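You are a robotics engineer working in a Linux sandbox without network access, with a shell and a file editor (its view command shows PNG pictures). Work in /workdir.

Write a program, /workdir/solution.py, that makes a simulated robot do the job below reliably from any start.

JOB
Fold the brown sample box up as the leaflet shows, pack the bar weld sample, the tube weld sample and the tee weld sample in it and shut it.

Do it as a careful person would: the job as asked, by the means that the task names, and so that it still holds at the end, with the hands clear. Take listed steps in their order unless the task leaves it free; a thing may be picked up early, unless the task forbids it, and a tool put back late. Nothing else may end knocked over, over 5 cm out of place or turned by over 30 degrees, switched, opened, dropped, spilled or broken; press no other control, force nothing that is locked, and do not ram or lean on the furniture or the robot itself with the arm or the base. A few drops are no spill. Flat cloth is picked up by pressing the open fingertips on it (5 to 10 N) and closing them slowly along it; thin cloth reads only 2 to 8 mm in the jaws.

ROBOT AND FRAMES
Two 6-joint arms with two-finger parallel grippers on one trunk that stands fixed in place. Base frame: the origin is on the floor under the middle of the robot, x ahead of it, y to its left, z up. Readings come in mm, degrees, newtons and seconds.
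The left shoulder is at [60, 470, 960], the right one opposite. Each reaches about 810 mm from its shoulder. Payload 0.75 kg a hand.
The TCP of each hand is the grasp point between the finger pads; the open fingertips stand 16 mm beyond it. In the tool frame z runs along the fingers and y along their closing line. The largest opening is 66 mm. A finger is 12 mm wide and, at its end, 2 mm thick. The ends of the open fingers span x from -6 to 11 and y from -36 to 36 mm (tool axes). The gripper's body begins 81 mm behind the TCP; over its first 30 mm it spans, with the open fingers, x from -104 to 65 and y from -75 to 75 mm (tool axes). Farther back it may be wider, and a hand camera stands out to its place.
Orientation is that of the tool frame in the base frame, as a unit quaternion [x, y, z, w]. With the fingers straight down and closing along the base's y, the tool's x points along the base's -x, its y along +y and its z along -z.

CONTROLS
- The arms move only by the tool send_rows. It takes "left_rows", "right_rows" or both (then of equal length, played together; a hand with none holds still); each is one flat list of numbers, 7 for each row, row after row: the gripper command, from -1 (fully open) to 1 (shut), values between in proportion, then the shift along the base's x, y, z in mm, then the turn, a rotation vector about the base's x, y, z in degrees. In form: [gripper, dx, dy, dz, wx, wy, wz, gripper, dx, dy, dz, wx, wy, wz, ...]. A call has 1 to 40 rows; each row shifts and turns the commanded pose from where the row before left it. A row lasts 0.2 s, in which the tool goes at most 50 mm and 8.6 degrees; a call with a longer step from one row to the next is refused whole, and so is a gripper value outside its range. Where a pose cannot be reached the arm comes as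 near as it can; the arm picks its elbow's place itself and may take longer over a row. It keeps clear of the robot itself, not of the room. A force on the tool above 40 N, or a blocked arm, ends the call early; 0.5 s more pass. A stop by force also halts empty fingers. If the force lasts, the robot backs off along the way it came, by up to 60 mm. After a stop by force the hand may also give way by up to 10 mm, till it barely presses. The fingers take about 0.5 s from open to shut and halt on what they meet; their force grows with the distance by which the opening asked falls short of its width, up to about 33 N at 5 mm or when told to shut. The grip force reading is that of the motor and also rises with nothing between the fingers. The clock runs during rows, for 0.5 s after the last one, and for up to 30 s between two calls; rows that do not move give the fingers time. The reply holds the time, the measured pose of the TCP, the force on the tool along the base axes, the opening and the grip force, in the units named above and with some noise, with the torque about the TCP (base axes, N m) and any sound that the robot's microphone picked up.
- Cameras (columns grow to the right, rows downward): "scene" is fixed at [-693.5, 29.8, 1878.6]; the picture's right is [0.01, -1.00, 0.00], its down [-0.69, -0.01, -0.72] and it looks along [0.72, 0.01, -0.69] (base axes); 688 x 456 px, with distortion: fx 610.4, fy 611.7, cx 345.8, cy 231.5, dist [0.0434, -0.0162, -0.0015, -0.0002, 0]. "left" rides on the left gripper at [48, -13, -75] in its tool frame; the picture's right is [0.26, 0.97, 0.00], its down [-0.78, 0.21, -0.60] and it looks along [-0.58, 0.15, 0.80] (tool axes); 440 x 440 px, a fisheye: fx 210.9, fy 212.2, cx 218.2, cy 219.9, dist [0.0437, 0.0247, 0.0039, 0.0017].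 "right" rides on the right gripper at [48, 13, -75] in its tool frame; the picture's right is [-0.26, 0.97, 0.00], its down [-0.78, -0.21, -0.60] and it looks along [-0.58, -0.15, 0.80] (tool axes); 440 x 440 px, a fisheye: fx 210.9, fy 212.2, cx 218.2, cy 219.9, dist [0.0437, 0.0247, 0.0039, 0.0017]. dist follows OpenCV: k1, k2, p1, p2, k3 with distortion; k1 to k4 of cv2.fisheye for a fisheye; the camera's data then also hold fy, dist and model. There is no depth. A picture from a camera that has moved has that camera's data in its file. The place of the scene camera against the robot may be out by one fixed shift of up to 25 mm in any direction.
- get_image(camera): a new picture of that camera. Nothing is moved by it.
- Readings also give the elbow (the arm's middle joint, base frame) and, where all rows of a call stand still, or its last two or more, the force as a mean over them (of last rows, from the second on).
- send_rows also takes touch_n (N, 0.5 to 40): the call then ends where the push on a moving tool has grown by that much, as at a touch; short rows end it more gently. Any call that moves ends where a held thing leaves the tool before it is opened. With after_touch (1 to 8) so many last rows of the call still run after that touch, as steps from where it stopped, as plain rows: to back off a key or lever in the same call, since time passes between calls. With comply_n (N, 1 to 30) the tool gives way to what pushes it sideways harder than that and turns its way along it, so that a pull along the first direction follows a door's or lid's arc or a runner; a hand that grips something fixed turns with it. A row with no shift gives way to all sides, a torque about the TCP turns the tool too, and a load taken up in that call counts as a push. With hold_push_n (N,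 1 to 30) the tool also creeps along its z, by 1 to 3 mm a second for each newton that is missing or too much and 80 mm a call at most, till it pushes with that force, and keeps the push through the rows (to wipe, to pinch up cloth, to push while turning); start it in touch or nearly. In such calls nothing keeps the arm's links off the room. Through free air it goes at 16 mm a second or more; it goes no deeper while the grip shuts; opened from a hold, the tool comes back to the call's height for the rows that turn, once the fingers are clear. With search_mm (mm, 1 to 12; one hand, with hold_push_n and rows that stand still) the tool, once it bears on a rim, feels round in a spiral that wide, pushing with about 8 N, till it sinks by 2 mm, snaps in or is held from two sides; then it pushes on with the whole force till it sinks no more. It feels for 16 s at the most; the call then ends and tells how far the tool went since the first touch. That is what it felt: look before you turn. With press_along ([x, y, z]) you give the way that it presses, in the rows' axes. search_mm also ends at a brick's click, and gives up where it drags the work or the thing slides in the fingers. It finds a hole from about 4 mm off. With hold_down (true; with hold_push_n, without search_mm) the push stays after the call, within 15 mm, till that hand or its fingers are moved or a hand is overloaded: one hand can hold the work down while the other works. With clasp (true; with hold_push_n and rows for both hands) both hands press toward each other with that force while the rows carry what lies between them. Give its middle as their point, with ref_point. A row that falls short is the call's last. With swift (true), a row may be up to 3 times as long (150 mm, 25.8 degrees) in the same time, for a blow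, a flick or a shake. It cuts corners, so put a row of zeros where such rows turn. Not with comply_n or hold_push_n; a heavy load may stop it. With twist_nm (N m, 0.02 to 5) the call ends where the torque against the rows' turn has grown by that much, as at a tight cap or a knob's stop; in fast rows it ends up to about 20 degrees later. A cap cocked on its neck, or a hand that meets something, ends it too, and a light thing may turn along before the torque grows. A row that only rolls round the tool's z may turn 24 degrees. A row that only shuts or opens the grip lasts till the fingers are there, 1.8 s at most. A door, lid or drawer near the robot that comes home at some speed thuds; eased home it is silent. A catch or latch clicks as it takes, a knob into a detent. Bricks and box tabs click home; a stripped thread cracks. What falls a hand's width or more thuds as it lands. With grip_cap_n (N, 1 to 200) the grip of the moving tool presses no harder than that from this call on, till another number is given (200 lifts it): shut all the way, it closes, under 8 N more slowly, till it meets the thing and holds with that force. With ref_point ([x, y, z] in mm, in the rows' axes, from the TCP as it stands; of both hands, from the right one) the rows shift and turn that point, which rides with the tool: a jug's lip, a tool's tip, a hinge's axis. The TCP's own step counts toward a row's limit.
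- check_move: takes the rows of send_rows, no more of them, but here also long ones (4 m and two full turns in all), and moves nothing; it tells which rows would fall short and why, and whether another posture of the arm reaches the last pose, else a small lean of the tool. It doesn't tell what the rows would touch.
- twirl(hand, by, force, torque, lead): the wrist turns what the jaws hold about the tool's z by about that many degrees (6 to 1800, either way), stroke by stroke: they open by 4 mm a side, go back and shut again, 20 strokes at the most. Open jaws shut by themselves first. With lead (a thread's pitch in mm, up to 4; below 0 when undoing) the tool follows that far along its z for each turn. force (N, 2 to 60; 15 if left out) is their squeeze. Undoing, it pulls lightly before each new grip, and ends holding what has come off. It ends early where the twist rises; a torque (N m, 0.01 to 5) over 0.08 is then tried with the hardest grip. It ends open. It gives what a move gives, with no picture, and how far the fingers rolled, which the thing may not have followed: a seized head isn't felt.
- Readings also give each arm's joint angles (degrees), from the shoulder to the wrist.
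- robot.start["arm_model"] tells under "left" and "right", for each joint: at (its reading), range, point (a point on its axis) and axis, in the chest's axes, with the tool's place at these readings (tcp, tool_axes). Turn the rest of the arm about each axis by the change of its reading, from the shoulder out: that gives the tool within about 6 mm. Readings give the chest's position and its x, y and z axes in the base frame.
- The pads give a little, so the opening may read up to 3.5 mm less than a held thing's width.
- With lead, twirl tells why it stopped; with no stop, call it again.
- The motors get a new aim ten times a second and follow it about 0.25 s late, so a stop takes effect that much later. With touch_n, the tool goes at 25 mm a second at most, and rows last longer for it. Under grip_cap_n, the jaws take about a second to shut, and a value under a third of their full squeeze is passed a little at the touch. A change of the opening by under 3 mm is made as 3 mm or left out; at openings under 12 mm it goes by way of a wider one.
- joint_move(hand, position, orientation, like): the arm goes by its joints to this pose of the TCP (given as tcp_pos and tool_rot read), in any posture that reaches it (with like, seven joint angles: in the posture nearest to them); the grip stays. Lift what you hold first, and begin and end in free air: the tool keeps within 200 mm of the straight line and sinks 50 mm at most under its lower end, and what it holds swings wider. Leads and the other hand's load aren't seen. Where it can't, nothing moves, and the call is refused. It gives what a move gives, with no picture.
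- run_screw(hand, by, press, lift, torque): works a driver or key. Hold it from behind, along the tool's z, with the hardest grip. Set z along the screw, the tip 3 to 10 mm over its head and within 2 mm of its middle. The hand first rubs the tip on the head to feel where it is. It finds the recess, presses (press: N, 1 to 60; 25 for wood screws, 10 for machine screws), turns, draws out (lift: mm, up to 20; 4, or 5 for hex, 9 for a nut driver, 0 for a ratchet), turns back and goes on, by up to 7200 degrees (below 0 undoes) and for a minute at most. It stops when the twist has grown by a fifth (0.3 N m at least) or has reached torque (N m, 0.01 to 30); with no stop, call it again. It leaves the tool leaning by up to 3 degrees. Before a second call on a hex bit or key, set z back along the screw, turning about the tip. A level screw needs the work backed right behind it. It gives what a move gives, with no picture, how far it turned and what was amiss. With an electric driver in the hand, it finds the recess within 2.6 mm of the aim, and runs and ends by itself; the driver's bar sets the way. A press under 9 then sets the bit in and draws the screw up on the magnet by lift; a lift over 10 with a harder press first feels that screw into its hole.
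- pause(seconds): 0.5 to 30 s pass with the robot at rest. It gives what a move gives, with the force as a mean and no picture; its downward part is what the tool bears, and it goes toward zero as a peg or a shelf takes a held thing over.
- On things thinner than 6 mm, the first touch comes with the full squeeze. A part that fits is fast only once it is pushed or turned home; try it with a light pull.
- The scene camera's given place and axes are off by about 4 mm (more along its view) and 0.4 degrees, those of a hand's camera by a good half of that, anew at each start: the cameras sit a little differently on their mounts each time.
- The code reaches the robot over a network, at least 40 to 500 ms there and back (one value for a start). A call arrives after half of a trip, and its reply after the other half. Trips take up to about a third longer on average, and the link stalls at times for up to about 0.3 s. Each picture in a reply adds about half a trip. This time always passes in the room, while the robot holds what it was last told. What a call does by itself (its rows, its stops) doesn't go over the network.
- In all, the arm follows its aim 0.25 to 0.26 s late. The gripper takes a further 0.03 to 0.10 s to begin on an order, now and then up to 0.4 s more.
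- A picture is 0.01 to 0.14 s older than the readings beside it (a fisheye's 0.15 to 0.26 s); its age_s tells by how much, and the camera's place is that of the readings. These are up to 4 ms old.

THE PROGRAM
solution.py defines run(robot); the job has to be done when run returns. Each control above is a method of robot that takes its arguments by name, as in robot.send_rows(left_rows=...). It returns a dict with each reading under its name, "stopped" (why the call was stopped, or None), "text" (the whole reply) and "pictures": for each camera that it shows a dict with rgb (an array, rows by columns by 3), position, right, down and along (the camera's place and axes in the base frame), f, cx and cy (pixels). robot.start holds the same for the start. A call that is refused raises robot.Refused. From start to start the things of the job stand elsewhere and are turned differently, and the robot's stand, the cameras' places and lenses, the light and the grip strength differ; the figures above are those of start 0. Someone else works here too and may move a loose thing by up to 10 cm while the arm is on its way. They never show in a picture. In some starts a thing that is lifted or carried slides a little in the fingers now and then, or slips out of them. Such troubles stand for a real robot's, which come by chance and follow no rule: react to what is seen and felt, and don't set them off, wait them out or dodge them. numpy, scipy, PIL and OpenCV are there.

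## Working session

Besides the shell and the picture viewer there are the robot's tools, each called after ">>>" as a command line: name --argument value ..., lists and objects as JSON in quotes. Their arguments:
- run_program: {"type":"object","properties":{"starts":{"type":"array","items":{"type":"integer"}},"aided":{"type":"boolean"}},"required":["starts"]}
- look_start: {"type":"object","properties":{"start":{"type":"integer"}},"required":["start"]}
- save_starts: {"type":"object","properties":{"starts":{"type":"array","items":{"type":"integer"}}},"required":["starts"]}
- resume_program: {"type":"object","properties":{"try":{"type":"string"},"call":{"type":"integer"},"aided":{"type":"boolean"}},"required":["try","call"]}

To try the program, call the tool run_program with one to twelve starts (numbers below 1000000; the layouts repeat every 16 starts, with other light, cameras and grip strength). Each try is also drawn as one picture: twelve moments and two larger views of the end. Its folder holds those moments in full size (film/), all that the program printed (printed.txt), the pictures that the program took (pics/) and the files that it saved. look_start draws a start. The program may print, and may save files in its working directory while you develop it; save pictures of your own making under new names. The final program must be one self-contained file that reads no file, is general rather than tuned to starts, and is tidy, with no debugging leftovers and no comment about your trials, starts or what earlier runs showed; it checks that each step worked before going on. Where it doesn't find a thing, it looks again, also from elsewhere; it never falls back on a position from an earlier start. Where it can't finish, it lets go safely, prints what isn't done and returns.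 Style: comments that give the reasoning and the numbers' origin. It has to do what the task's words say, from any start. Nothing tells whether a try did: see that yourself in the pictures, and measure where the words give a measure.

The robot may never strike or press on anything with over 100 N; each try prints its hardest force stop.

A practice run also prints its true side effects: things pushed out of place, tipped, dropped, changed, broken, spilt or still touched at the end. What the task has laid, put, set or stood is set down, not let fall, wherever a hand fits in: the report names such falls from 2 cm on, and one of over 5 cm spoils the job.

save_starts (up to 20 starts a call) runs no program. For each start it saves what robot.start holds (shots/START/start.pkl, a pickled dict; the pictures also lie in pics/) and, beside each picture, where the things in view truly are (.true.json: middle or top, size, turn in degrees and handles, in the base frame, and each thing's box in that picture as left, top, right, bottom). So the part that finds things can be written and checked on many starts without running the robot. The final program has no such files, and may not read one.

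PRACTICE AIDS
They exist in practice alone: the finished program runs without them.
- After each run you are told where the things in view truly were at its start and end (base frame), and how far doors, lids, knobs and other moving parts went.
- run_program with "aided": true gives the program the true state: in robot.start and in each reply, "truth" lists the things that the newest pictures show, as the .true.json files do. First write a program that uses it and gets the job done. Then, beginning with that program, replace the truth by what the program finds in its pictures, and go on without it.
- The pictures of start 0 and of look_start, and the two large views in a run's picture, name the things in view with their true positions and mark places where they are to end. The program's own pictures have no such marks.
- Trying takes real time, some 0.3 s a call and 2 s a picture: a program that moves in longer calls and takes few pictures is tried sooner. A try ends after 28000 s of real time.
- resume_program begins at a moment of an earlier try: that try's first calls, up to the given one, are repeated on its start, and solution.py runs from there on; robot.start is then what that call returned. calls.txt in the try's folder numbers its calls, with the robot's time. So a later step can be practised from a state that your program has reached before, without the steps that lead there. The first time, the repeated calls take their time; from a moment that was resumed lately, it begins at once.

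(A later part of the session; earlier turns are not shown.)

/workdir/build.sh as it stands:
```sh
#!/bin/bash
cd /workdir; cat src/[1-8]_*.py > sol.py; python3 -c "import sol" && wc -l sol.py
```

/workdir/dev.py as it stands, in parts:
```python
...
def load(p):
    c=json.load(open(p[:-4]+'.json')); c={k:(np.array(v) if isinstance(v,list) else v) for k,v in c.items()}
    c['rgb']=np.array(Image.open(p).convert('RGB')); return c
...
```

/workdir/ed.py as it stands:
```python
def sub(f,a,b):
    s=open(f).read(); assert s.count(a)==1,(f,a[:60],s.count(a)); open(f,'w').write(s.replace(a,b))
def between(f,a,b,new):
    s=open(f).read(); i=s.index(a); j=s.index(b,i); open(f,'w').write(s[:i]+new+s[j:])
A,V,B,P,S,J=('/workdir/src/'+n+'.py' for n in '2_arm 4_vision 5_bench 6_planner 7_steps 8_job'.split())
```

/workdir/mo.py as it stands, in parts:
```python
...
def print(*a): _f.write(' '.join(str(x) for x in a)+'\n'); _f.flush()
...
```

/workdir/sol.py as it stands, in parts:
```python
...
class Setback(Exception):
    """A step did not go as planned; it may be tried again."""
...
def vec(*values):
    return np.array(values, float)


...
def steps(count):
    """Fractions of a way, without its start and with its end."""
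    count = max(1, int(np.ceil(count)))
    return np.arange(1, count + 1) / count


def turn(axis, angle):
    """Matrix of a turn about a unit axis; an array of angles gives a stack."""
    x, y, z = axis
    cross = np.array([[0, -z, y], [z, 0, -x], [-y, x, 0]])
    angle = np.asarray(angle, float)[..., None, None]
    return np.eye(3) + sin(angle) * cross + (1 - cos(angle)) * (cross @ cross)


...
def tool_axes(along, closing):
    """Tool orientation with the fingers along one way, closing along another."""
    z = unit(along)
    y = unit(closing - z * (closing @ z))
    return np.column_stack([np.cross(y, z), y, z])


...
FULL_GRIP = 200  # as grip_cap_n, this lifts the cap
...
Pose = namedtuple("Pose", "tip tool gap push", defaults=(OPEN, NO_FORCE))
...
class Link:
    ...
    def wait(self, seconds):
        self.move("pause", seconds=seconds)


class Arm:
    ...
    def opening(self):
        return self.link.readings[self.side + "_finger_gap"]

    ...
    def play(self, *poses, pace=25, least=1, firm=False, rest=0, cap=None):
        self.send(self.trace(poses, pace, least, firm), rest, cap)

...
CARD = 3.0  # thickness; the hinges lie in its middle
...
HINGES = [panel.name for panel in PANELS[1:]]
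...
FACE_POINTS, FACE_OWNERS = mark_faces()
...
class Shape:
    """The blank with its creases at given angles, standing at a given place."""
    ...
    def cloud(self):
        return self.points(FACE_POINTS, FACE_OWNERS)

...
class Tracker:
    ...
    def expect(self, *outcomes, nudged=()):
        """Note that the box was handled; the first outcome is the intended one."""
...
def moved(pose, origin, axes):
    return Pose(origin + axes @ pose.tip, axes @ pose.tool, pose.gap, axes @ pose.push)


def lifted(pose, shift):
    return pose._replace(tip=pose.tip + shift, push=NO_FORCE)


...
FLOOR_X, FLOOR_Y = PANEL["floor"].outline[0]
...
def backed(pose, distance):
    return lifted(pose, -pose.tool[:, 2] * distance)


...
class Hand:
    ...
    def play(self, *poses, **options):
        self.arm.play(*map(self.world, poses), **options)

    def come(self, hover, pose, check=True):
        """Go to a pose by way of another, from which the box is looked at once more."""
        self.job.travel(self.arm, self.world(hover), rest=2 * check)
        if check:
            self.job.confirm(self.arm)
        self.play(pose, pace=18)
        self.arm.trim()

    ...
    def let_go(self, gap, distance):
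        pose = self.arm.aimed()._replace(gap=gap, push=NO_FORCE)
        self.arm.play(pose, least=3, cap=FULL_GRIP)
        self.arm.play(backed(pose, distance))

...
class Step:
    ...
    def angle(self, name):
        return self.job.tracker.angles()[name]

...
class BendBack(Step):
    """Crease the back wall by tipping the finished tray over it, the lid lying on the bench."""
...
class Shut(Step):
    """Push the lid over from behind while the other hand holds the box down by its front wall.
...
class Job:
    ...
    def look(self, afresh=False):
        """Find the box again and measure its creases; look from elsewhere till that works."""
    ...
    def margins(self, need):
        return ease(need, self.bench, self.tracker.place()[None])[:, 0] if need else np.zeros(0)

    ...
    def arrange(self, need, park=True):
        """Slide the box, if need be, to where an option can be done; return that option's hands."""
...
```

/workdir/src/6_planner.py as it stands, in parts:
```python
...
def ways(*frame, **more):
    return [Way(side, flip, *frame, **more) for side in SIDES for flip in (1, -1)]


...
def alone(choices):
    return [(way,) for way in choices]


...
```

```bash
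cd /workdir; for r in runs/06[45]_start*; do echo -n "$(basename $r): "; awk '/BendBack#1/{f=1} f&&/hands/{h=$0} f&&/ grip:/{g=$0} f&&/ act:/{print h; print "     " $0; exit}' $r/trace.txt | tr '\n' ' ' | cut -c1-170; echo; done; grep -n "bw=" runs/065_start51/trace.txt | grep act | head -12
```

```text
064_start32: #  hands [('l', '-92,82,0', -1)] 35      555 act:1929 l e1,-2,9 F-12,-2,20 g1.8 bw=76 lbe=89 rbe=88 ls=90 @=452,87,-36t76 

064_start33: #  hands [('l', '92,82,0', 1)] 41      464 act:1929 l e-0,-1,-0 F-7,-1,10 g1.8 bw=91 lbe=90 rbe=90 @=376,327,-10t91 

064_start35: #  hands [('l', '92,82,0', -1)] 16      465 act:1929 l e0,-1,1 F-7,-1,10 g1.9 rbe=90 bw=91 lbe=90 @=343,255,-11t91 

064_start36: #  hands [('l', '92,82,0', 1)] 34      421 act:1929 l e-0,-1,-0 F-7,-7,9 g2.0 bw=90 lbe=90 rbe=90 @=355,546,-17t90 

064_start38: #  hands [('l', '92,82,0', -1)] 23      425 act:1929 l e-1,-1,7 F8,-6,17 g2.0 bw=77 rbe=89 lbe=88 @=418,165,159t77 

064_start41: #  hands [('l', '-92,82,0', 1)] 41      454 act:1929 l e-0,-0,0 F-1,-1,8 g1.9 lbe=90 bw=90 rbe=90 @=438,209,-13t90 

064_start42: #  hands [('l', '-92,82,0', 1)] 12      493 act:1929 l e-1,-2,3 F1,1,16 g1.9 lbe=89 bw=86 rbe=89 @=377,189,0t86 

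064_start43: #  hands [('l', '92,82,0', 1)] 44      439 act:1929 l e-2,1,3 F7,-8,10 g1.8 bw=88 lbe=90 rbe=90 @=426,162,171t88 

064_start44: #  hands [('l', '-92,82,0', 1)] 37      469 act:1929 l e0,-2,1 F-6,-3,12 g1.7 lbe=90 bw=89 rbe=90 @=438,271,-11t89 

064_start45: #  hands [('l', '-92,82,0', 1)] 40      456 act:1929 l e1,-0,2 F-3,-1,11 g1.9 lbe=90 bw=88 rbe=90 @=438,201,-14t88 

064_start46: #  hands [('l', '92,82,0', -1)] 2      424 act:1929 l e0,-3,6 F-2,0,15 g2.0 bw=79 rbe=89 lbe=89 @=337,250,0t79 

064_start47: #  hands [('l', '-92,82,0', 1)] 5      443 act:1929 l e-1,-1,-0 F2,-1,7 g1.7 lbe=90 bw=90 rbe=90 @=393,157,-15t90 

065_start48: #  hands [('l', '-92,82,0', -1)] 32      528 act:1939 l e0,-2,10 F-9,-3,18 g1.8 bw=79 lbe=89 rbe=89 @=448,99,-35t78 

065_start49: #  hands [('l', '92,82,0', 1)] 33      458 act:1939 l e1,-0,-1 F-7,-3,8 g1.8 bw=90 lbe=90 rbe=90 @=368,302,-11t91 

065_start50: #  hands [('l', '-92,82,0', 1)] 36      430 act:1939 l e-0,2,1 F-7,-0,11 g1.8 lbe=90 bw=91 rbe=90 @=454,147,-27t91 

065_start51: #  hands [('l', '-92,82,0', 1)] 4      429 act:1939 l e1,4,-3 F2,-1,5 g2.1 bw=14 @=376,178,1t25 

065_start52: #  hands [('l', '-92,82,0', -1)] 1      422 act:1939 l e-3,6,-5 F3,-2,4 g2.2 bw=14 @=363,182,4t23 

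065_start53: #  hands [('l', '-92,82,0', 1)] 37      435 act:1939 l e-2,3,-2 F-4,-0,7 g1.7 bw=90 rbe=90 ls=90 lbe=90 @=453,289,-3t91 

065_start54: #  hands [('l', '92,82,0', 1)] 24      446 act:1939 l e1,6,4 F4,-6,14 g1.8 rbe=90 bw=90 lbe=90 @=404,153,163t89 

065_start55: #  hands [('l', '-92,82,0', 1)] 31      423 act:1939 l e-2,-1,-1 F-8,-1,8 g1.9 lbe=90 bw=90 rbe=90 @=448,133,-28t91 

065_start56: #  hands [('l', '-92,82,0', 1)] 44      430 act:1939 l e1,-1,1 F-7,-1,9 g1.8 ls=90 lbe=90 bw=91 rbe=90 @=468,156,-26t91 

065_start58: #  hands [('l', '-92,82,0', -1)] 12      505 act:1939 l e-4,-11,9 F2,-8,19 g1.8 bw=55 @=394,172,-2t55 

065_start59: #  hands [('l', '92,82,0', 1)] 40      437 act:1939 l e2,2,-4 F7,-10,4 g2.0 bw=16 @=416,172,173t26 tub=389,-121,750,-7 

065_start62: #  hands [('l', '92,82,0', 1)] 3      440 act:1939 l e-2,-3,1 F1,-1,9 g1.9 rbe=90 bw=91 lbe=90 @=344,279,4t91 

530:429 act:1939 l e1,4,-3 F2,-1,5 g2.1 bw=14 @=376,178,1t25
532:431 act:1941 l e1,2,1 F-5,13,6 g2.1 bw=-1 @=381,105,3t1
547:442 act:1939 l e-1,4,-3 F2,-2,4 g2.1 bw=14 @=374,180,1t25
549:444 act:1941 l e1,4,2 F-5,13,6 g2.1 bw=-1 @=382,108,4t1
564:455 act:1939 l e-0,5,-4 F2,-1,5 g2.1 bw=14 @=376,185,2t25
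566:457 act:1941 l e1,2,1 F-5,13,5 g2.1 bw=-1 @=384,110,4t1
593:477 act:1939 l e-3,2,-3 F-8,-2,5 g2.1 bw=18 @=338,262,-10t27
595:479 act:1941 l e0,0,2 F-8,9,4 g2.1 bw=4 @=327,190,-11t1
610:490 act:1939 l e-5,-1,-4 F-7,-2,4 g2.1 bw=21 @=337,262,-11t29
612:492 act:1941 l e-1,0,-1 F-9,9,5 g2.1 bw=6 @=325,191,-12
627:503 act:1939 l e-2,-1,-3 F-7,-2,4 g2.1 bw=25 @=339,262,-11t31
629:505 act:1941 l e-0,-0,1 F-10,9,5 g2.1 bw=7 @=325,192,-13
```

```bash
cd /workdir; ls runs/065_start51 runs/065_start51/film; cat pw.py | head -40
```

```text
runs/065_start51:
calls.txt
film
film.png
out.txt
pics
pics.pkl
printed.txt
servo.pkl
solution.py
states.pkl
trace.txt

runs/065_start51/film:
00_0s.png
01_39s.png
02_80s.png
03_124s.png
04_185s.png
05_261s.png
06_408s.png
07_569s.png
08_741s.png
09_867s.png
10_1014s.png
11_1138s.png
"""pw.py RUN idx ...: pictures with the tracker's outline after the next update, samples found"""
import sys; from st import *
tiles=[]
for a in sys.argv[1:]:
    if '_' in a:
        run=a; mounts,pics=pickle.load(open(f'runs/{run}/pics.pkl','rb')); S=pickle.load(open(f'runs/{run}/states.pkl','rb')); job=load_state(run,min(S)); b=job.bench; continue
    k=int(a); c,side,pic,T,trk=pics[k]; later=[n for n in S if n>=c]
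    job.tracker.__dict__.update(pickle.loads(pics[k+1][4] if k+1<len(pics) else trk)); v=job.tracker.corrected(View(side,pic,mounts[side],66)); im=pic['rgb'].copy()
    for p in v.project(job.tracker.shape().outline(v.eye).points): cv2.circle(im,(int(p[0]),int(p[1])),0,(255,255,0),-1)
    b.set_samples([])
    for s in b.spot_samples(v):
        P4=np.c_[cv2.boxPoints(((*s.centre,),(s.length,s.width),s.heading)),np.full(4,job.tracker.height()+8)]; cv2.polylines(im,[v.project(P4).astype(np.int32)],True,(0,255,0))
    cv2.putText(im,f'{run[-2:]}/{k} {side} c{c}',(5,15),0,.5,(255,255,0)); tiles.append(im[:380])
while len(tiles)>3 and len(tiles)%3: tiles.append(tiles[0]*0)
cv2.imwrite('v/a.png',np.vstack([np.hstack(tiles[i:i+3]) for i in range(0,len(tiles),3)])[...,::-1])
```

```bash
cd /workdir; ls tweak.py 2>&1; head -c 600 runs/065_start51/calls.txt; echo; awk '/BendBack#1/{f=1} /Pack#1/{f=0} f&&/bw=/' runs/065_start5[89]/trace.txt | grep -v confirm | cut -c1-120
python3 - <<'E'
import pickle
for r in ['065_start51','065_start52','065_start59','065_start58','065_start50','065_start56']:
    S=pickle.load(open(f'/workdir/runs/{r}/states.pkl','rb')); k=max(S); R=S[k]['readings']; print(r,[ (x,R[x]) for x in R if 'finger' in x])
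E
```

```text
ls: cannot access 'tweak.py': No such file or directory
1 1.2 s joint_move
2 2.6 s send_rows
3 3.7 s joint_move
4 5.0 s send_rows
5 9.0 s send_rows
6 11.9 s send_rows
7 12.2 s get_image
8 14.2 s send_rows
9 14.5 s get_image
10 16.9 s send_rows
11 17.3 s get_image
12 19.6 s send_rows
13 20.0 s get_image
14 21.5 s send_rows
15 25.4 s send_rows
16 25.7 s get_image
17 27.7 s send_rows
18 28.0 s get_image
19 30.4 s send_rows
20 30.8 s get_image
21 33.0 s send_rows
22 33.3 s get_image
23 39.0 s send_rows
24 39.4 s get_image
25 45.3 s send_rows
26 45.6 s get_image
27 51.5 s send_rows
28 51.8 s get_image
29 53.5 s send_rows
30 53.8 s get_image
31 59.7 s se
#   look 499 @398,108,0 e-2,-0,-0 bw=-0(+0)
505 act:1939 l e-4,-11,9 F2,-8,19 g1.8 bw=55 @=394,172,-2t55
507 act:1941 l e1,3,2 F-6,14,8 g1.8 bw=22 @=400,118,0t1
#   look 511 @400,118,0 e-2,-1,0 bw=21(-1)
517 act:1939 l e-1,-0,1 F2,-0,12 g1.8 bw=90 lbe=90 rbe=90 wt=89 @=398,199,-1t90
519 act:1941 l e-0,0,1 F-6,12,6 g1.8 bw=39 lbe=85 rbe=86 @=400,119,0
#   look 523 @400,118,0 e-1,0,0 bw=38(-1)
#   look 430 @430,248,172 e-3,5,-1 bw=0(-0)
437 act:1939 l e2,2,-4 F7,-10,4 g2.0 bw=16 @=416,172,173t26 tub=389,-121,750,-7
439 act:1941 l e-1,-1,0 F-1,1,5 g2.1 bw=2 @=431,247,171t1 tub=389,-123,750,-8
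#   look 443 @431,248,171 e-3,6,-1 bw=1(-0)
450 act:1939 l e1,1,-4 F7,-9,4 g2.1 bw=19 @=417,172,172t27
452 act:1941 l e-3,-1,0 F-1,2,4 g2.1 bw=5 @=433,246,170t1
#   look 456 @433,246,170 e-3,6,-1 bw=5(-0)
462 act:1939 l e2,1,-6 F8,-9,5 g2.1 bw=22 @=417,170,170t28
464 act:1941 l e-1,-1,-2 F-0,0,4 g2.1 bw=6 @=434,245,169 tub=389,-124,750,-9
#   look 468 @434,245,169 e-4,6,-1 bw=7(-0)
475 act:1939 l e3,0,-2 F7,-10,5 g2.1 bw=28 @=416,171,170t33
477 act:1941 l e0,-1,1 F-2,0,4 g2.1 bw=9 @=433,244,168t1
#   look 481 @433,244,168 e-4,5,-1 bw=8(-1)
488 act:1939 l e-0,1,-1 F7,-9,5 g2.1 bw=35 @=417,170,169t38
490 act:1941 l e-3,-0,1 F2,1,5 g2.1 bw=13 @=435,242,167t1
#   look 494 @435,242,167 e-5,6,-1 bw=12(+0)
501 act:1939 l e-1,-1,5 F7,-9,16 g2.0 bw=77 rbe=89 lbe=89 @=418,165,168t77
503 act:1941 l e-2,-0,-1 F2,-0,6 g2.1 bw=32 rbe=84 lbe=84 @=436,241,166
#   look 507 @437,241,167 e-4,6,-2 bw=32(-0)
065_start51 [('left_finger_gap', 65.7), ('left_finger_force', 0.0), ('right_finger_gap', 65.7), ('right_finger_force', 0.1)]
065_start52 [('left_finger_gap', 65.9), ('left_finger_force', 0.0), ('right_finger_gap', 65.9), ('right_finger_force', 0.0)]
065_start59 [('left_finger_gap', 65.7), ('left_finger_force', 0.0), ('right_finger_gap', 65.7), ('right_finger_force', 0.2)]
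065_start58 [('left_finger_gap', 66.0), ('left_finger_force', 0.1), ('right_finger_gap', 65.5), ('right_finger_force', 0.0)]
065_start50 [('left_finger_gap', 66.0), ('left_finger_force', 0.1), ('right_finger_gap', 66.0), ('right_finger_force', 0.1)]
065_start56 [('left_finger_gap', 65.8), ('left_finger_force', 0.0), ('right_finger_gap', 65.5), ('right_finger_force', 0.0)]
```

```bash
cd /workdir; echo 065_start51 > cfg.txt; cat > tweak.py <<'E'
def pose(angle, gap=0, press=0):
    swing = turn(-X, angle)
    return Pose(CARD / 2 * Z + swing @ vec(0, -50, 5.5), swing @ turn(X, 42) @ tool_axes(-Z, X), gap, -press * Z)
BendBack.pose=staticmethod(pose)
def act(self):
    hand, = self.job.arrange(self.need)
    entry = self.pose(0, 24)
    hand.come(backed(entry, 60), lifted(entry, 4*Z))
    hand.play(entry._replace(push=-5*Z), least=2)
    hand.play(entry._replace(push=-5*Z, gap=0), least=3)
    hand.play(self.pose(0), least=2)
    self.job.tracker.expect({"back wall": 38}, {"back wall": 10}, nudged=["lid"])
    for a in (15,30,45,60,75,92):
        hand.play(self.pose(a-10), self.pose(a-5), self.pose(a), rest=1)
    self.job.link.wait(5)
    hand.play(*(self.pose(self.PEAK * (1 - t)) for t in steps(16)))
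    hand.let_go(18, 60)
    raise KeyboardInterrupt
BendBack.act=act
E
```

```text
(no output)
```

>>> resume_program --try "065_start51" --call 422 --aided true

```text
start 51: the program ran to its end; ended at 960 s after 18 calls; force stops 0; side effects: none; picture: runs/066_start51/film.png
truly, at the start (base frame, mm): brown sample box middle [321.0, 294.0, 741.0], turned 45.0 degrees; bar weld sample middle [582.0, 143.0, 748.0], turned 106.0 degrees; brown sample box inside top [320.0, 296.0, 743.0], turned 45.0 degrees; tube weld sample middle [545.0, 249.0, 750.0], turned 34.0 degrees; tee weld sample middle [452.0, -155.0, 750.0], turned -48.0 degrees; brown sample box right side middle [403.0, 376.0, 741.0], turned to 0.0 degrees (shut 90.0, open 0.0); brown sample box right back ear middle [329.0, 450.0, 741.0], turned to 0.0 degrees (shut 90.0, open 0.0); brown sample box back wall middle [247.0, 369.0, 741.0], turned to -0.0 degrees (shut 90.0, open 0.0); brown sample box right front ear middle [479.0, 300.0, 741.0], turned to -0.0 degrees (shut 90.0, open 0.0); brown sample box right lid wing middle [248.0, 517.0, 741.0], turned to 0.0 degrees (shut 90.0, open 0.0); brown sample box front wall middle [396.0, 219.0, 741.0], turned to -0.0 degrees (shut 90.0, open 0.0); brown sample box lid middle [176.0, 440.0, 741.0], turned to 0.0 degrees (shut 90.0, open 0.0); brown sample box left side middle [239.0, 213.0, 741.0], turned to 0.0 degrees (shut 90.0, open 0.0); brown sample box left back ear middle [165.0, 287.0, 741.0], turned to 0.0 degrees (shut 90.0, open 0.0); brown sample box wall top middle [415.0, 200.0, 741.0], turned to -0.0 degrees (shut 90.0, open 0.0); leaflet middle [606.0, 467.0, 873.0], turned -55.0 degrees
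truly, at the end (base frame, mm): brown sample box middle [381.0, 103.0, 742.0], turned 3.0 degrees; bar weld sample middle [582.0, 143.0, 748.0], turned 106.0 degrees; brown sample box inside top [381.0, 105.0, 743.0], turned 3.0 degrees; tube weld sample middle [548.0, 251.0, 750.0], turned 34.0 degrees; tee weld sample middle [452.0, -155.0, 750.0], turned -48.0 degrees; brown sample box left side middle [290.0, 99.0, 766.0], turned to 89.8 degrees (shut 90.0, open 0.0); brown sample box left front ear middle [323.0, 22.0, 766.0], turned to 89.6 degrees (shut 90.0, open 0.0); brown sample box wall top middle [385.0, 25.0, 790.0], turned to 88.2 degrees (shut 90.0, open 0.0); brown sample box left back ear middle [312.0, 181.0, 766.0], turned to 84.7 degrees (shut 90.0, open 0.0); brown sample box inner wall middle [385.0, 29.0, 766.0], turned to 91.0 degrees (shut 90.0, open 0.0); brown sample box front wall middle [386.0, 22.0, 766.0], turned to 89.4 degrees (shut 90.0, open 0.0); brown sample box back wall middle [376.0, 209.0, 742.0], turned to -0.0 degrees (shut 90.0, open 0.0); brown sample box right side middle [473.0, 108.0, 766.0], turned to 89.1 degrees (shut 90.0, open 0.0); brown sample box right back ear middle [442.0, 188.0, 766.0], turned to 84.2 degrees (shut 90.0, open 0.0); brown sample box left lid wing middle [283.0, 308.0, 760.0], turned to 87.8 degrees (shut 90.0, open 0.0); brown sample box lid middle [370.0, 309.0, 741.0], turned to 0.0 degrees (shut 90.0, open 0.0)
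truly, parts that move: brown sample box right side turns from 90 (shut) to 0 (open) degrees: 0 at the start, 0 to 143.7 on the way, 89.1 at the end; brown sample box right back ear turns from 90 (shut) to 0 (open) degrees: 0 at the start, -16.5 to 146.8 on the way, 84.2 at the end; brown sample box back wall turns from 90 (shut) to 0 (open) degrees: -0 at the start, -1.4 to 13.5 on the way, -0 at the end; brown sample box right front ear turns from 90 (shut) to 0 (open) degrees: -0 at the start, -16.2 to 148 on the way, 89.6 at the end; brown sample box right lid wing turns from 90 (shut) to 0 (open) degrees: 0 at the start, 0 to 159.9 on the way, 87.5 at the end; brown sample box front wall turns from 90 (shut) to 0 (open) degrees: -0 at the start, -1.3 to 90.6 on the way, 89.4 at the end; brown sample box lid turns from 90 (shut) to 0 (open) degrees: 0 at the start, -0.3 to 0.3 on the way, 0 at the end; brown sample box left side turns from 90 (shut) to 0 (open) degrees: 0 at the start, 0 to 143.7 on the way, 89.8 at the end
```

```bash
cd /workdir; cut -c1-150 runs/066_start51/trace.txt | grep -v "travel\|view_of"
```

```text
# resume ('/workdir/runs/065_start51/states.pkl', 422) 924.4 924.7
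#  hands [('l', '-92,82,0', 1)] 4
424 confirm:2318 pic0 
#  confirm @380,101,3 e-6,0,-0 bw=0(+0)
425 come:1313 l e3,2,-2 F5,-16,-7 g24.3 
426 trim:360 l e3,2,-1 F6,-10,-7 g24.3 
427 trim:360 l e-0,0,-1 F4,-10,-6 g24.3 
428 act:9 l e-1,-1,-1 F-5,13,12 g24.0 
429 act:10 l e-0,-1,-0 F-5,14,12 g2.1 @=380,101,2
430 act:11 l e-0,-1,-0 F-2,9,5 g2.1 
431 act:14 l e0,-1,1 F5,-13,-4 g2.1 bw=9 @=380,104,2t13
432 act:14 l e1,-0,0 F4,-11,-4 g2.1 bw=12 @=380,112,2t21
433 act:14 l e1,0,-0 F4,-9,-4 g2.1 @=379,122,2t25
434 act:14 l e0,-0,-1 F5,-8,-5 g2.1 @=378,133,1t27
435 act:14 l e1,-0,-0 F7,-8,-4 g2.1 @=377,147,1t28
436 act:14 l e2,-0,0 F1,-2,5 g2.1 bw=14 @=378,163,2t28
437 act:15 @=377,164,2t27
438 act:16 l e1,0,1 F-4,12,6 g2.1 bw=-1 @=381,104,3t1
439 let_go:1347 l e1,-0,0 F-3,8,4 g18.0 @=381,103,3
440 let_go:1348 l e-0,1,1 F-7,17,4 g18.0 
# stop
# end 440 960s cpu1 rs=89 rbe=84 bw=-0 rfe=90 rw=88 fw=89 lid=0 ls=90 lbe=85 wt=88 lfe=90 iw=91 flap=66 lw=88
```

```bash
cd /workdir; cat src/6_planner.py | sed -n 1,110p; cat > tweak.py <<'E'
def pose(angle, gap=0, pitch=0):
    swing = turn(-X, angle)
    return Pose(CARD / 2 * Z + swing @ vec(0, 3.5 - 2 * FLOOR_Y, 20), swing @ turn(Y, pitch) @ tool_axes(-Z, Y), gap)
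def act(self):
    swept = Shape(dict.fromkeys(HINGES, 0) | {"back wall": 20}).cloud()[FACE_POINTS[:, 1] > FLOOR_Y]
    need = alone(way for x in (-55, 55) for way in ways([backed(pose(0, 32), 60)] + [pose(angle) for angle in (0, 30, 60, 88)], vec(x, FLOOR_Y, 0), cloud=swept))
    say(self.job.margins(need))
    hand, = self.job.arrange(need)
    entry = pose(0, 32)
    hand.come(backed(entry, 60), entry)
    hand.play(pose(0), least=3)
    self.job.tracker.expect({"back wall": 38}, {"back wall": 10}, nudged=["lid"])
    for a in (15,30,45,60,75,88):
        hand.play(pose(a-10), pose(a-5), pose(a), rest=1)
    self.job.link.wait(5)
    hand.play(*(pose(88 * (1 - t)) for t in steps(16)))
    hand.let_go(26, 60)
    self.job.look()
    raise KeyboardInterrupt
BendBack.act=act
E
```

```text
# ---------------------------------------------------------------- planning

COMFORT = 30   # mm of margin worth moving the box for: a step shoves it by about that much
SPARE = 5      # mm that a hand may be short of its margin while it only carries the box
HAND_GAP = 8   # between the hands' balls; at this the robot lets them work side by side


def placed(points, places, height):
    """Points of the box frame in the base frame, for each of some places (x, y, yaw)."""
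    origins = np.c_[places[:, :2], np.full(len(places), height)]
    return points @ turn(Z, -places[:, 2]) + origins[:, None]


def moved(pose, origin, axes):
    return Pose(origin + axes @ pose.tip, axes @ pose.tool, pose.gap, axes @ pose.push)


def lifted(pose, shift):
    return pose._replace(tip=pose.tip + shift, push=NO_FORCE)


class Way:
    """One hand's part in a step: a frame on the box, and key poses of its motion in that frame.

    flip is -1 for the hand turned by half about its fingers.  cloud holds
    points that the card will sweep.
    """

    def __init__(self, side, flip, keys, origin=np.zeros(3), heading=0, cloud=np.zeros((0, 3))):
        self.side, self.flip, self.keys = side, vec(flip, flip, 1), keys
        self.origin, self.axes = origin, turn(Z, heading)
        keys = [self.in_box(key) for key in keys]
        self.tips, self.tools = np.array([k.tip for k in keys]), np.array([k.tool for k in keys])
        self.balls = np.concatenate([hand_balls(k.tip, k.tool, k.gap) for k in keys] + [cloud])
        self.radii = np.r_[np.tile(HAND_RADII, len(keys)), np.zeros(len(cloud))]

    def in_box(self, pose):
        return moved(pose._replace(tool=pose.tool * self.flip), self.origin, self.axes)

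    def margin(self, bench, places):
        """For each place of the box, the mm to spare against joint limits and obstacles."""
        height = bench.tracker.height()
        q = inverse(self.side, placed(self.tips, places, height), turn(Z, places[:, 2:]) @ self.tools)
        margin = path_margin(q)
        near = margin > -20
        room = bench.room(placed(self.balls, places[near], height), self.radii)
        backed = bench.support(placed(self.origin[None], places[near], height))[:, 0] - 15
        margin[near] = np.minimum(margin[near], np.minimum(room, backed))
        return margin

    def gap_to(self, other):
        return (norm(self.balls[:, None] - other.balls) - self.radii[:, None] - other.radii).min()


class Berth:
    """Some balls on the bench that the box must keep clear of, such as a hand's at a sample."""

    def __init__(self, balls, radii, cloud, side=None):
        self.balls, self.radii, self.tree, self.side = balls, radii, cKDTree(cloud), side

    def margin(self, bench, places):
        origins = placed(np.zeros((1, 3)), places, bench.tracker.height())
        in_box = (self.balls - origins) @ turn(Z, places[:, 2])
        return (self.tree.query(in_box, distance_upper_bound=150)[0] - self.radii).min(1, initial=99) - 5


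def ways(*frame, **more):
    return [Way(side, flip, *frame, **more) for side in SIDES for flip in (1, -1)]


# A need lists the options for a step; an option has one way for each hand that takes part.

def alone(choices):
    return [(way,) for way in choices]


def together(firsts, seconds):
    return [(a, b) for a in firsts for b in seconds if a.side != b.side and a.gap_to(b) > HAND_GAP]


def ease(need, bench, places):
    """The margin of each option (rows) at each place (columns)."""
    margins = {way: way.margin(bench, places) for way in set(itertools.chain(*need))}
    return np.array([np.min([margins[way] for way in option], 0) for option in need])


class Planner:
    """Finds where the box should lie for the coming steps, and how to slide it there.

    Places form a grid round the present one.  With each grip the box can be
    taken through one connected region of it; regrips lead from region to region.
    """

    PITCH = vec(15, 15, 7.5)
    METRIC, REGRIP = vec(1, 1, 2.5), 150  # a degree, and a new grip, in mm of travel
    SWEEP = 6                             # mm that the card may cut a corner by between two places
    NEIGHBOURS = np.ones((3, 3, 3))
    FOOTING = np.array([(x, y, 0) for x in (-75, 75) for y in (-70, 100)], float)  # round its centre of mass

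    def __init__(self, bench, grips, can_turn):
        self.bench, here, height = bench, bench.tracker.place(), bench.tracker.height()
        low = np.r_[np.minimum((PLATFORM_EDGE, -350) - here[:2], 0), -175 * can_turn] / self.PITCH
        high = np.r_[np.maximum((620, 550) - here[:2], 0), 175 * can_turn] / self.PITCH
        ticks = [np.arange(int(a), int(b) + 1) for a, b in zip(low, high)]
        self.places = here + self.PITCH * np.stack(np.meshgrid(*ticks, indexing="ij"), -1)
        self.home = tuple(-int(a) for a in low)

        # The box may go wherever it is clear, or on its way out of a tight spot.
        footing = bench.support(placed(self.FOOTING, self.places.reshape(-1, 3), height))
```

>>> resume_program --try "065_start51" --call 422 --aided true

```text
start 51: the program ran to its end; ended at 962 s after 18 calls; force stops 0; side effects: none; picture: runs/067_start51/film.png
truly, at the start (base frame, mm): brown sample box middle [321.0, 294.0, 741.0], turned 45.0 degrees; bar weld sample middle [582.0, 143.0, 748.0], turned 106.0 degrees; brown sample box inside top [320.0, 296.0, 743.0], turned 45.0 degrees; tube weld sample middle [545.0, 249.0, 750.0], turned 34.0 degrees; tee weld sample middle [452.0, -155.0, 750.0], turned -48.0 degrees; brown sample box right side middle [403.0, 376.0, 741.0], turned to 0.0 degrees (shut 90.0, open 0.0); brown sample box right back ear middle [329.0, 450.0, 741.0], turned to 0.0 degrees (shut 90.0, open 0.0); brown sample box back wall middle [247.0, 369.0, 741.0], turned to -0.0 degrees (shut 90.0, open 0.0); brown sample box right front ear middle [479.0, 300.0, 741.0], turned to -0.0 degrees (shut 90.0, open 0.0); brown sample box right lid wing middle [248.0, 517.0, 741.0], turned to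 0.0 degrees (shut 90.0, open 0.0); brown sample box front wall middle [396.0, 219.0, 741.0], turned to -0.0 degrees (shut 90.0, open 0.0); brown sample box lid middle [176.0, 440.0, 741.0], turned to 0.0 degrees (shut 90.0, open 0.0); brown sample box left side middle [239.0, 213.0, 741.0], turned to 0.0 degrees (shut 90.0, open 0.0); brown sample box left back ear middle [165.0, 287.0, 741.0], turned to 0.0 degrees (shut 90.0, open 0.0); brown sample box wall top middle [415.0, 200.0, 741.0], turned to -0.0 degrees (shut 90.0, open 0.0); leaflet middle [606.0, 467.0, 873.0], turned -55.0 degrees
truly, at the end (base frame, mm): brown sample box middle [377.0, 102.0, 741.0], turned 3.0 degrees; bar weld sample middle [582.0, 143.0, 748.0], turned 106.0 degrees; brown sample box inside top [376.0, 104.0, 743.0], turned 3.0 degrees; tube weld sample middle [548.0, 251.0, 750.0], turned 34.0 degrees; tee weld sample middle [452.0, -155.0, 750.0], turned -48.0 degrees; brown sample box lid flap middle [365.0, 347.0, 873.0], turned to 65.7 degrees (shut 90.0, open 0.0); brown sample box left lid wing middle [280.0, 275.0, 828.0], turned to 87.8 degrees (shut 90.0, open 0.0); brown sample box lid middle [368.0, 287.0, 811.0], turned to -0.7 degrees (shut 90.0, open 0.0); brown sample box right lid wing middle [456.0, 283.0, 828.0], turned to 87.5 degrees (shut 90.0, open 0.0); brown sample box left back ear middle [308.0, 179.0, 766.0], turned to 85.0 degrees (shut 90.0, open 0.0); brown sample box back wall middle [372.0, 203.0, 755.0], turned to 34.5 degrees (shut 90.0, open 0.0); brown sample box right back ear middle [438.0, 186.0, 766.0], turned to 84.5 degrees (shut 90.0, open 0.0); brown sample box left side middle [285.0, 98.0, 766.0], turned to 89.1 degrees (shut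 90.0, open 0.0); brown sample box right side middle [468.0, 106.0, 766.0], turned to 89.1 degrees (shut 90.0, open 0.0); brown sample box wall top middle [380.0, 24.0, 790.0], turned to 81.2 degrees (shut 90.0, open 0.0); brown sample box inner wall middle [380.0, 27.0, 767.0], turned to 97.8 degrees (shut 90.0, open 0.0)
truly, parts that move: brown sample box right side turns from 90 (shut) to 0 (open) degrees: 0 at the start, 0 to 89.1 on the way, 89.1 at the end; brown sample box right back ear turns from 90 (shut) to 0 (open) degrees: 0 at the start, 0 to 89 on the way, 84.5 at the end; brown sample box back wall turns from 90 (shut) to 0 (open) degrees: -0 at the start, -0 to 83 on the way, 34.5 at the end; brown sample box right front ear turns from 90 (shut) to 0 (open) degrees: -0 at the start, -0 to -0 on the way, -0 at the end; brown sample box right lid wing turns from 90 (shut) to 0 (open) degrees: 0 at the start, 0 to 87.5 on the way, 87.5 at the end; brown sample box front wall turns from 90 (shut) to 0 (open) degrees: -0 at the start, -0 to 90.5 on the way, 89.5 at the end; brown sample box lid turns from 90 (shut) to 0 (open) degrees: 0 at the start, -0.7 to 12.3 on the way, -0.7 at the end; brown sample box left side turns from 90 (shut) to 0 (open) degrees: 0 at the start, 0 to 89.1 on the way, 89.1 at the end
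```

```bash
cd /workdir; cut -c1-150 runs/067_start51/trace.txt | grep -v "travel\|view_of"
```

```text
# resume ('/workdir/runs/065_start51/states.pkl', 422) 924.4 924.7
# [   4.          -99.         -122.39070665 -123.07360871   -0.3949263
  -99.         -104.20429257 -104.84212683]
#  hands [('l', '-55,82,0', 1)] 4
424 confirm:2318 pic0 
#  confirm @380,101,3 e-5,-0,-0 bw=0(+0)
425 come:1313 l e0,2,-1 F1,-2,4 g32.1 
426 trim:360 l e0,2,-3 F-5,13,2 g32.1 
427 trim:360 l e1,0,-2 F-2,6,-2 g32.1 
428 act:11 l e1,-1,-1 F2,-5,0 g8.7 @=380,100,3
429 act:14 l e2,1,-3 F6,-11,-4 g8.7 bw=8 lid=5 @=381,107,3t13
430 act:14 l e1,-1,-2 F6,-10,-4 g9.0 bw=15 lid=11 @=380,115,2t26
431 act:14 l e2,-1,-2 F7,-8,-4 g9.3 bw=27 @=380,132,2t39
432 act:14 l e3,-2,-1 F6,-6,-3 g9.3 rbe=86 bw=45 lid=9 @=380,150,2t54
433 act:14 l e4,-2,0 F1,-2,6 g9.3 rbe=88 bw=65 lid=4 lbe=88 @=379,170,2t69
434 act:14 l e4,0,1 F2,-1,7 g9.3 bw=83 lid=0 @=378,189,3t83
435 act:15 
436 act:16 l e-1,1,-1 F-6,12,3 g8.7 rbe=84 bw=35 lbe=85 wt=83 @=377,102,3
437 let_go:1347 l e-0,1,-2 F-5,11,4 g25.5 wt=81
438 let_go:1348 l e-0,1,-2 F0,-0,-6 g25.5 
#   look 440 @377,102,3 e-7,1,-0 bw=34(-0)
# stop
# end 440 962s cpu1 rs=89 rbe=84 bw=34 rfe=90 rw=88 fw=90 lid=-1 ls=89 lbe=85 wt=81 lfe=90 iw=98 flap=66 lw=88
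```

```bash
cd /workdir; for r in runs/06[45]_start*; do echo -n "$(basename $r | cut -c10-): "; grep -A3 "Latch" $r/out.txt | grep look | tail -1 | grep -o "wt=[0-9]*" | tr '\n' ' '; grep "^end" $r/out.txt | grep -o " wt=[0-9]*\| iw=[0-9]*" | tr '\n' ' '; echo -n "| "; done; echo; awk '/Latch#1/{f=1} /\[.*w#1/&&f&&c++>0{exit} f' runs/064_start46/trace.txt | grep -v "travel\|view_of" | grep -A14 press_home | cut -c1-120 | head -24
```

```text
32: wt=1  wt=88  iw=91 | 33: wt=14  wt=88  iw=91 | 35: wt=8  iw=89  wt=90 | 36: wt=4  wt=85  iw=94 | 38: wt=82  iw=98  wt=81 | 41: wt=6  wt=92  iw=87 | 42: wt=6  wt=87  iw=92 | 43: wt=7  wt=87  iw=92 | 44: wt=8  wt=88  iw=92 | 45: wt=2  iw=92  wt=87 | 46: wt=7  iw=102  wt=78 | 47: wt=1  iw=94  wt=85 | 48: wt=1  wt=83  iw=96 | 49: wt=12  wt=89  iw=90 | 50: wt=84  iw=96  wt=83 | 51: wt=2  wt=88  iw=91 | 52: wt=2  wt=79  iw=100 | 53: wt=12  wt=88  iw=91 | 54: wt=1  iw=89  wt=90 | 55: wt=16  iw=89  wt=90 | 56: wt=3  wt=84  iw=95 | 58: wt=1  iw=90  wt=89 | 59: wt=86  wt=85  iw=94 | 62: wt=8  iw=96  wt=83 | 
291 press_home:1884 r e1,2,3 F-5,-8,6 g0.0 
292 press_home:1888 l e-0,-2,5 F3,-3,1 g9.2 iw=120 @=333,253,6t1
293 press_home:1891 r e-0,0,-0 F3,2,15 g0.0 wt=60
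294 press_home:1891 r e0,0,-1 F2,0,23 g0.0 @=332,253,6
295 press_home:1891 r e-0,0,-1 F10,11,27 g0.0 iw=114 wt=65 @=332,254,7
296 press_home:1891 r e-0,0,-2 F11,10,28 g0.0 iw=109 wt=71 @=331,254,7
297 press_home:1892 heard: click, click bw=-1 iw=100 wt=80 ls=89 rs=89 @=330,253,7
298 press_home:1893 l e-2,0,2 F-3,2,-0 g16.8 iw=96 wt=84 @=330,253,7t1
299 act:1878 r e0,4,3 F9,14,-7 g0.0 @=326,250,8
300 let_go:1343 l e0,-2,4 F-1,0,-7 g33.6 
301 let_go:1344 l e5,-5,7 F2,-2,-5 g33.6 
302 regain_command:257 
#   look 304 @326,250,8 e2,-1,-0 lfe=90(-7) iw=95(-1) wt=84(+2) fw=89(+0)
# [304] 592s lw#1
#   move l 328,250,8 > 523,160,75
306 regain_command:257 
308 confirm:2296 pic54 
#  confirm @326,250,8 e2,1,-0 lw=0(-0)
309 come:1309 l e0,-1,0 F-0,-1,3 g25.6 
310 grip:1333 l e1,-1,-0 F2,-3,4 g2.0 @=325,250,8
311 take_along:1326 l e-0,-1,0 F-8,7,3 g2.0 @=518,157,74
312 let_go:1343 l e-2,-1,-0 F-1,-2,1 g20.0 @=519,157,75
```

```bash
cd /workdir; cat > e1.py <<'E'
from ed import *
between(S,'class BendBack(Step):','class Shut(Step):','''class BendBack(Step):
    """Crease the back wall by tipping the finished tray over it, the lid lying on the bench.

    The hand takes the front wall where an ear fills it; a side wall would swivel between the pads.
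    """

    PEAK = 88

    def __init__(self, job):
        super().__init__(job, "fold up the back wall", "back wall")
        swept = Shape(dict.fromkeys(HINGES, 0) | {"back wall": 20}).cloud()[FACE_POINTS[:, 1] > FLOOR_Y]
        grips = [Pose(vec(x, 3.5 - 2 * FLOOR_Y, 21), turn(Y, pitch) @ tool_axes(-Z, Y), 32)
                 for pitch in (0, -25, 25) for x in (-48, 48)]
        self.need = alone(way for grip in grips for way in ways(
            [backed(grip, 60), grip] + [self.tipped(grip, self.PEAK * t) for t in steps(3)], FLOOR_Y * Y, cloud=swept))

    @staticmethod
    def tipped(grip, angle):
        return moved(lifted(grip, -CARD / 2 * Z), CARD / 2 * Z, turn(-X, angle))._replace(gap=0)

    def done(self):
        return self.angle("back wall") > 25

    def needs(self):
        return [self.need]

    def act(self):
        hand, = self.job.arrange(self.need)
        grip = hand.way.keys[1]
        hand.come(hand.way.keys[0], grip)
        hand.play(self.tipped(grip, 0), least=3)
        if not 5 < hand.arm.opening() < 14:  # three layers of card
            raise Setback("the jaws did not get the front wall")
        self.job.tracker.expect({"back wall": 35}, {"back wall": 10}, nudged=["lid"])
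        hand.play(*(self.tipped(grip, self.PEAK * t) for t in steps(20)))
        self.job.link.wait(5)
        hand.play(*(self.tipped(grip, self.PEAK * (1 - t)) for t in steps(20)))
        # The squeeze lets the inner wall creep up by the play of its tabs; a light pinch draws it down again.
        hand.play(self.tipped(grip, 0)._replace(push=-14 * Z), least=4, rest=4, cap=8)
        hand.play(grip._replace(gap=20, push=-14 * Z), least=3, cap=FULL_GRIP)
        hand.let_go(26, 60)


''')
E
python3 e1.py; ./build.sh; cat > tweak.py <<'E'
sol.STOP=lambda step:isinstance(step,Pack)
E
cat all.sh
```

```text
2499 sol.py
#!/bin/bash
cd /workdir; export OMP_NUM_THREADS=1 OPENBLAS_NUM_THREADS=1; seq 0 15 | xargs -P2 -I{} sh -c 'python3 fk.py {} > /tmp/fk{}.txt 2>&1'
for n in $(seq 0 15); do python3 - $n <<'F'
import sys,re; t=open(f'/tmp/fk{sys.argv[1]}.txt').read(); w=t.split()
low=[];st=''
for x in w:
    if x[0]=='|': st=x
    m=re.fullmatch(r'[lr]+(-?\d+)',x)
    if m and int(m[1])<3: low.append(st+m[1])
print(*w[:2],'moves',t.count(' >'),'slides',t.count('SLIDE'),*low,re.sub('!The box is folded.*','ok',t[t.find('!'):].strip())[:200])
F
done
```

>>> resume_program --try "065_start51" --call 422 --aided true

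```text
start 51: the program ran to its end; ended at 962 s after 15 calls; force stops 0; side effects: none; picture: runs/068_start51/film.png
truly, at the start (base frame, mm): brown sample box middle [321.0, 294.0, 741.0], turned 45.0 degrees; bar weld sample middle [582.0, 143.0, 748.0], turned 106.0 degrees; brown sample box inside top [320.0, 296.0, 743.0], turned 45.0 degrees; tube weld sample middle [545.0, 249.0, 750.0], turned 34.0 degrees; tee weld sample middle [452.0, -155.0, 750.0], turned -48.0 degrees; brown sample box right side middle [403.0, 376.0, 741.0], turned to 0.0 degrees (shut 90.0, open 0.0); brown sample box right back ear middle [329.0, 450.0, 741.0], turned to 0.0 degrees (shut 90.0, open 0.0); brown sample box back wall middle [247.0, 369.0, 741.0], turned to -0.0 degrees (shut 90.0, open 0.0); brown sample box right front ear middle [479.0, 300.0, 741.0], turned to -0.0 degrees (shut 90.0, open 0.0); brown sample box right lid wing middle [248.0, 517.0, 741.0], turned to 0.0 degrees (shut 90.0, open 0.0); brown sample box front wall middle [396.0, 219.0, 741.0], turned to -0.0 degrees (shut 90.0, open 0.0); brown sample box lid middle [176.0, 440.0, 741.0], turned to 0.0 degrees (shut 90.0, open 0.0); brown sample box left side middle [239.0, 213.0, 741.0], turned to 0.0 degrees (shut 90.0, open 0.0); brown sample box left back ear middle [165.0, 287.0, 741.0], turned to 0.0 degrees (shut 90.0, open 0.0); brown sample box wall top middle [415.0, 200.0, 741.0], turned to -0.0 degrees (shut 90.0, open 0.0); leaflet middle [606.0, 467.0, 873.0], turned -55.0 degrees
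truly, at the end (base frame, mm): brown sample box middle [378.0, 106.0, 741.0], turned 2.0 degrees; bar weld sample middle [582.0, 143.0, 748.0], turned 106.0 degrees; brown sample box inside top [378.0, 108.0, 743.0], turned 2.0 degrees; tube weld sample middle [548.0, 251.0, 750.0], turned 34.0 degrees; tee weld sample middle [452.0, -155.0, 750.0], turned -48.0 degrees; brown sample box lid flap middle [371.0, 351.0, 873.0], turned to 65.7 degrees (shut 90.0, open 0.0); brown sample box left lid wing middle [285.0, 281.0, 829.0], turned to 87.8 degrees (shut 90.0, open 0.0); brown sample box lid middle [373.0, 291.0, 812.0], turned to -0.8 degrees (shut 90.0, open 0.0); brown sample box right lid wing middle [461.0, 286.0, 829.0], turned to 87.5 degrees (shut 90.0, open 0.0); brown sample box left back ear middle [311.0, 185.0, 766.0], turned to 84.9 degrees (shut 90.0, open 0.0); brown sample box back wall middle [375.0, 208.0, 755.0], turned to 34.7 degrees (shut 90.0, open 0.0); brown sample box right back ear middle [441.0, 189.0, 766.0], turned to 84.5 degrees (shut 90.0, open 0.0); brown sample box left side middle [286.0, 104.0, 766.0], turned to 89.1 degrees (shut 90.0, open 0.0); brown sample box right side middle [470.0, 109.0, 766.0], turned to 89.1 degrees (shut 90.0, open 0.0); brown sample box wall top middle [381.0, 28.0, 790.0], turned to 80.8 degrees (shut 90.0, open 0.0); brown sample box left front ear middle [318.0, 26.0, 766.0], turned to 89.6 degrees (shut 90.0, open 0.0)
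truly, parts that move: brown sample box right side turns from 90 (shut) to 0 (open) degrees: 0 at the start, 0 to 89.1 on the way, 89.1 at the end; brown sample box right back ear turns from 90 (shut) to 0 (open) degrees: 0 at the start, 0 to 89.1 on the way, 84.5 at the end; brown sample box back wall turns from 90 (shut) to 0 (open) degrees: -0 at the start, -0 to 83.5 on the way, 34.7 at the end; brown sample box right front ear turns from 90 (shut) to 0 (open) degrees: -0 at the start, -0 to -0 on the way, -0 at the end; brown sample box right lid wing turns from 90 (shut) to 0 (open) degrees: 0 at the start, 0 to 87.5 on the way, 87.5 at the end; brown sample box front wall turns from 90 (shut) to 0 (open) degrees: -0 at the start, -0 to 90.5 on the way, 89.5 at the end; brown sample box lid turns from 90 (shut) to 0 (open) degrees: 0 at the start, -0.9 to 0 on the way, -0.8 at the end; brown sample box left side turns from 90 (shut) to 0 (open) degrees: 0 at the start, 0 to 89.1 on the way, 89.1 at the end
```

```bash
cd /workdir; cut -c1-150 runs/068_start51/trace.txt | grep -v "travel\|view_of"
```

```text
# resume ('/workdir/runs/065_start51/states.pkl', 422) 924.4 924.7
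# [422] 925s BendBack#1
#  hands [('l', '0,82,0', 1)] 4
424 confirm:2324 pic0 
#  confirm @380,101,3 e-5,-0,0 bw=0(+0)
425 come:1313 l e1,2,-0 F1,-2,4 g32.1 
426 trim:360 l e0,3,-4 F-5,13,2 g32.1 
427 trim:360 l e-1,0,-3 F-1,2,-5 g32.1 
428 act:1938 l e-1,-1,-2 F6,-9,1 g8.7 @=380,100,3
429 act:1942 l e4,1,1 F3,0,8 g9.0 rbe=89 bw=83 lbe=89 @=379,190,2t83
430 act:1943 
431 act:1944 l e-0,0,-2 F-5,12,4 g8.7 rbe=84 bw=35 lbe=85 wt=83 @=379,101,3
432 act:1946 l e-1,0,-10 F2,-2,10 g9.0 @=379,102,3
433 act:1947 l e-4,5,-18 F-3,5,5 g19.2 wt=81 @=379,105,2
434 let_go:1347 l e-5,5,-17 F2,-2,-5 g27.0 @=378,106,2
435 let_go:1348 l e-2,-1,-2 F1,0,-5 g27.0 
#   look 437 @378,106,2 e-6,2,-0 bw=35(-1)
# stop
# end 437 962s cpu1 rs=89 rbe=84 bw=35 rfe=90 rw=88 fw=90 lid=-1 ls=89 lbe=85 wt=81 lfe=90 iw=91 flap=66 lw=88
```

```bash
cd /workdir; cat > e1.py <<'E'
from ed import *
between(S,'        hand.play(*(self.tipped(grip, self.PEAK * (1 - t)) for t in steps(20)))','        hand.let_go(26, 60)','''        hand.play(*(self.tipped(grip, self.PEAK * (1 - t)) for t in steps(20)[:-1]))
        # Rolling right back, the inner pad would draw the inner wall up by the play of its tabs.
        hand.play(Pose(grip.tip, self.tipped(grip, 8).tool, 0, -8 * Z), least=3, rest=2)
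''')
E
python3 e1.py; ./build.sh
```

```text
2498 sol.py
```

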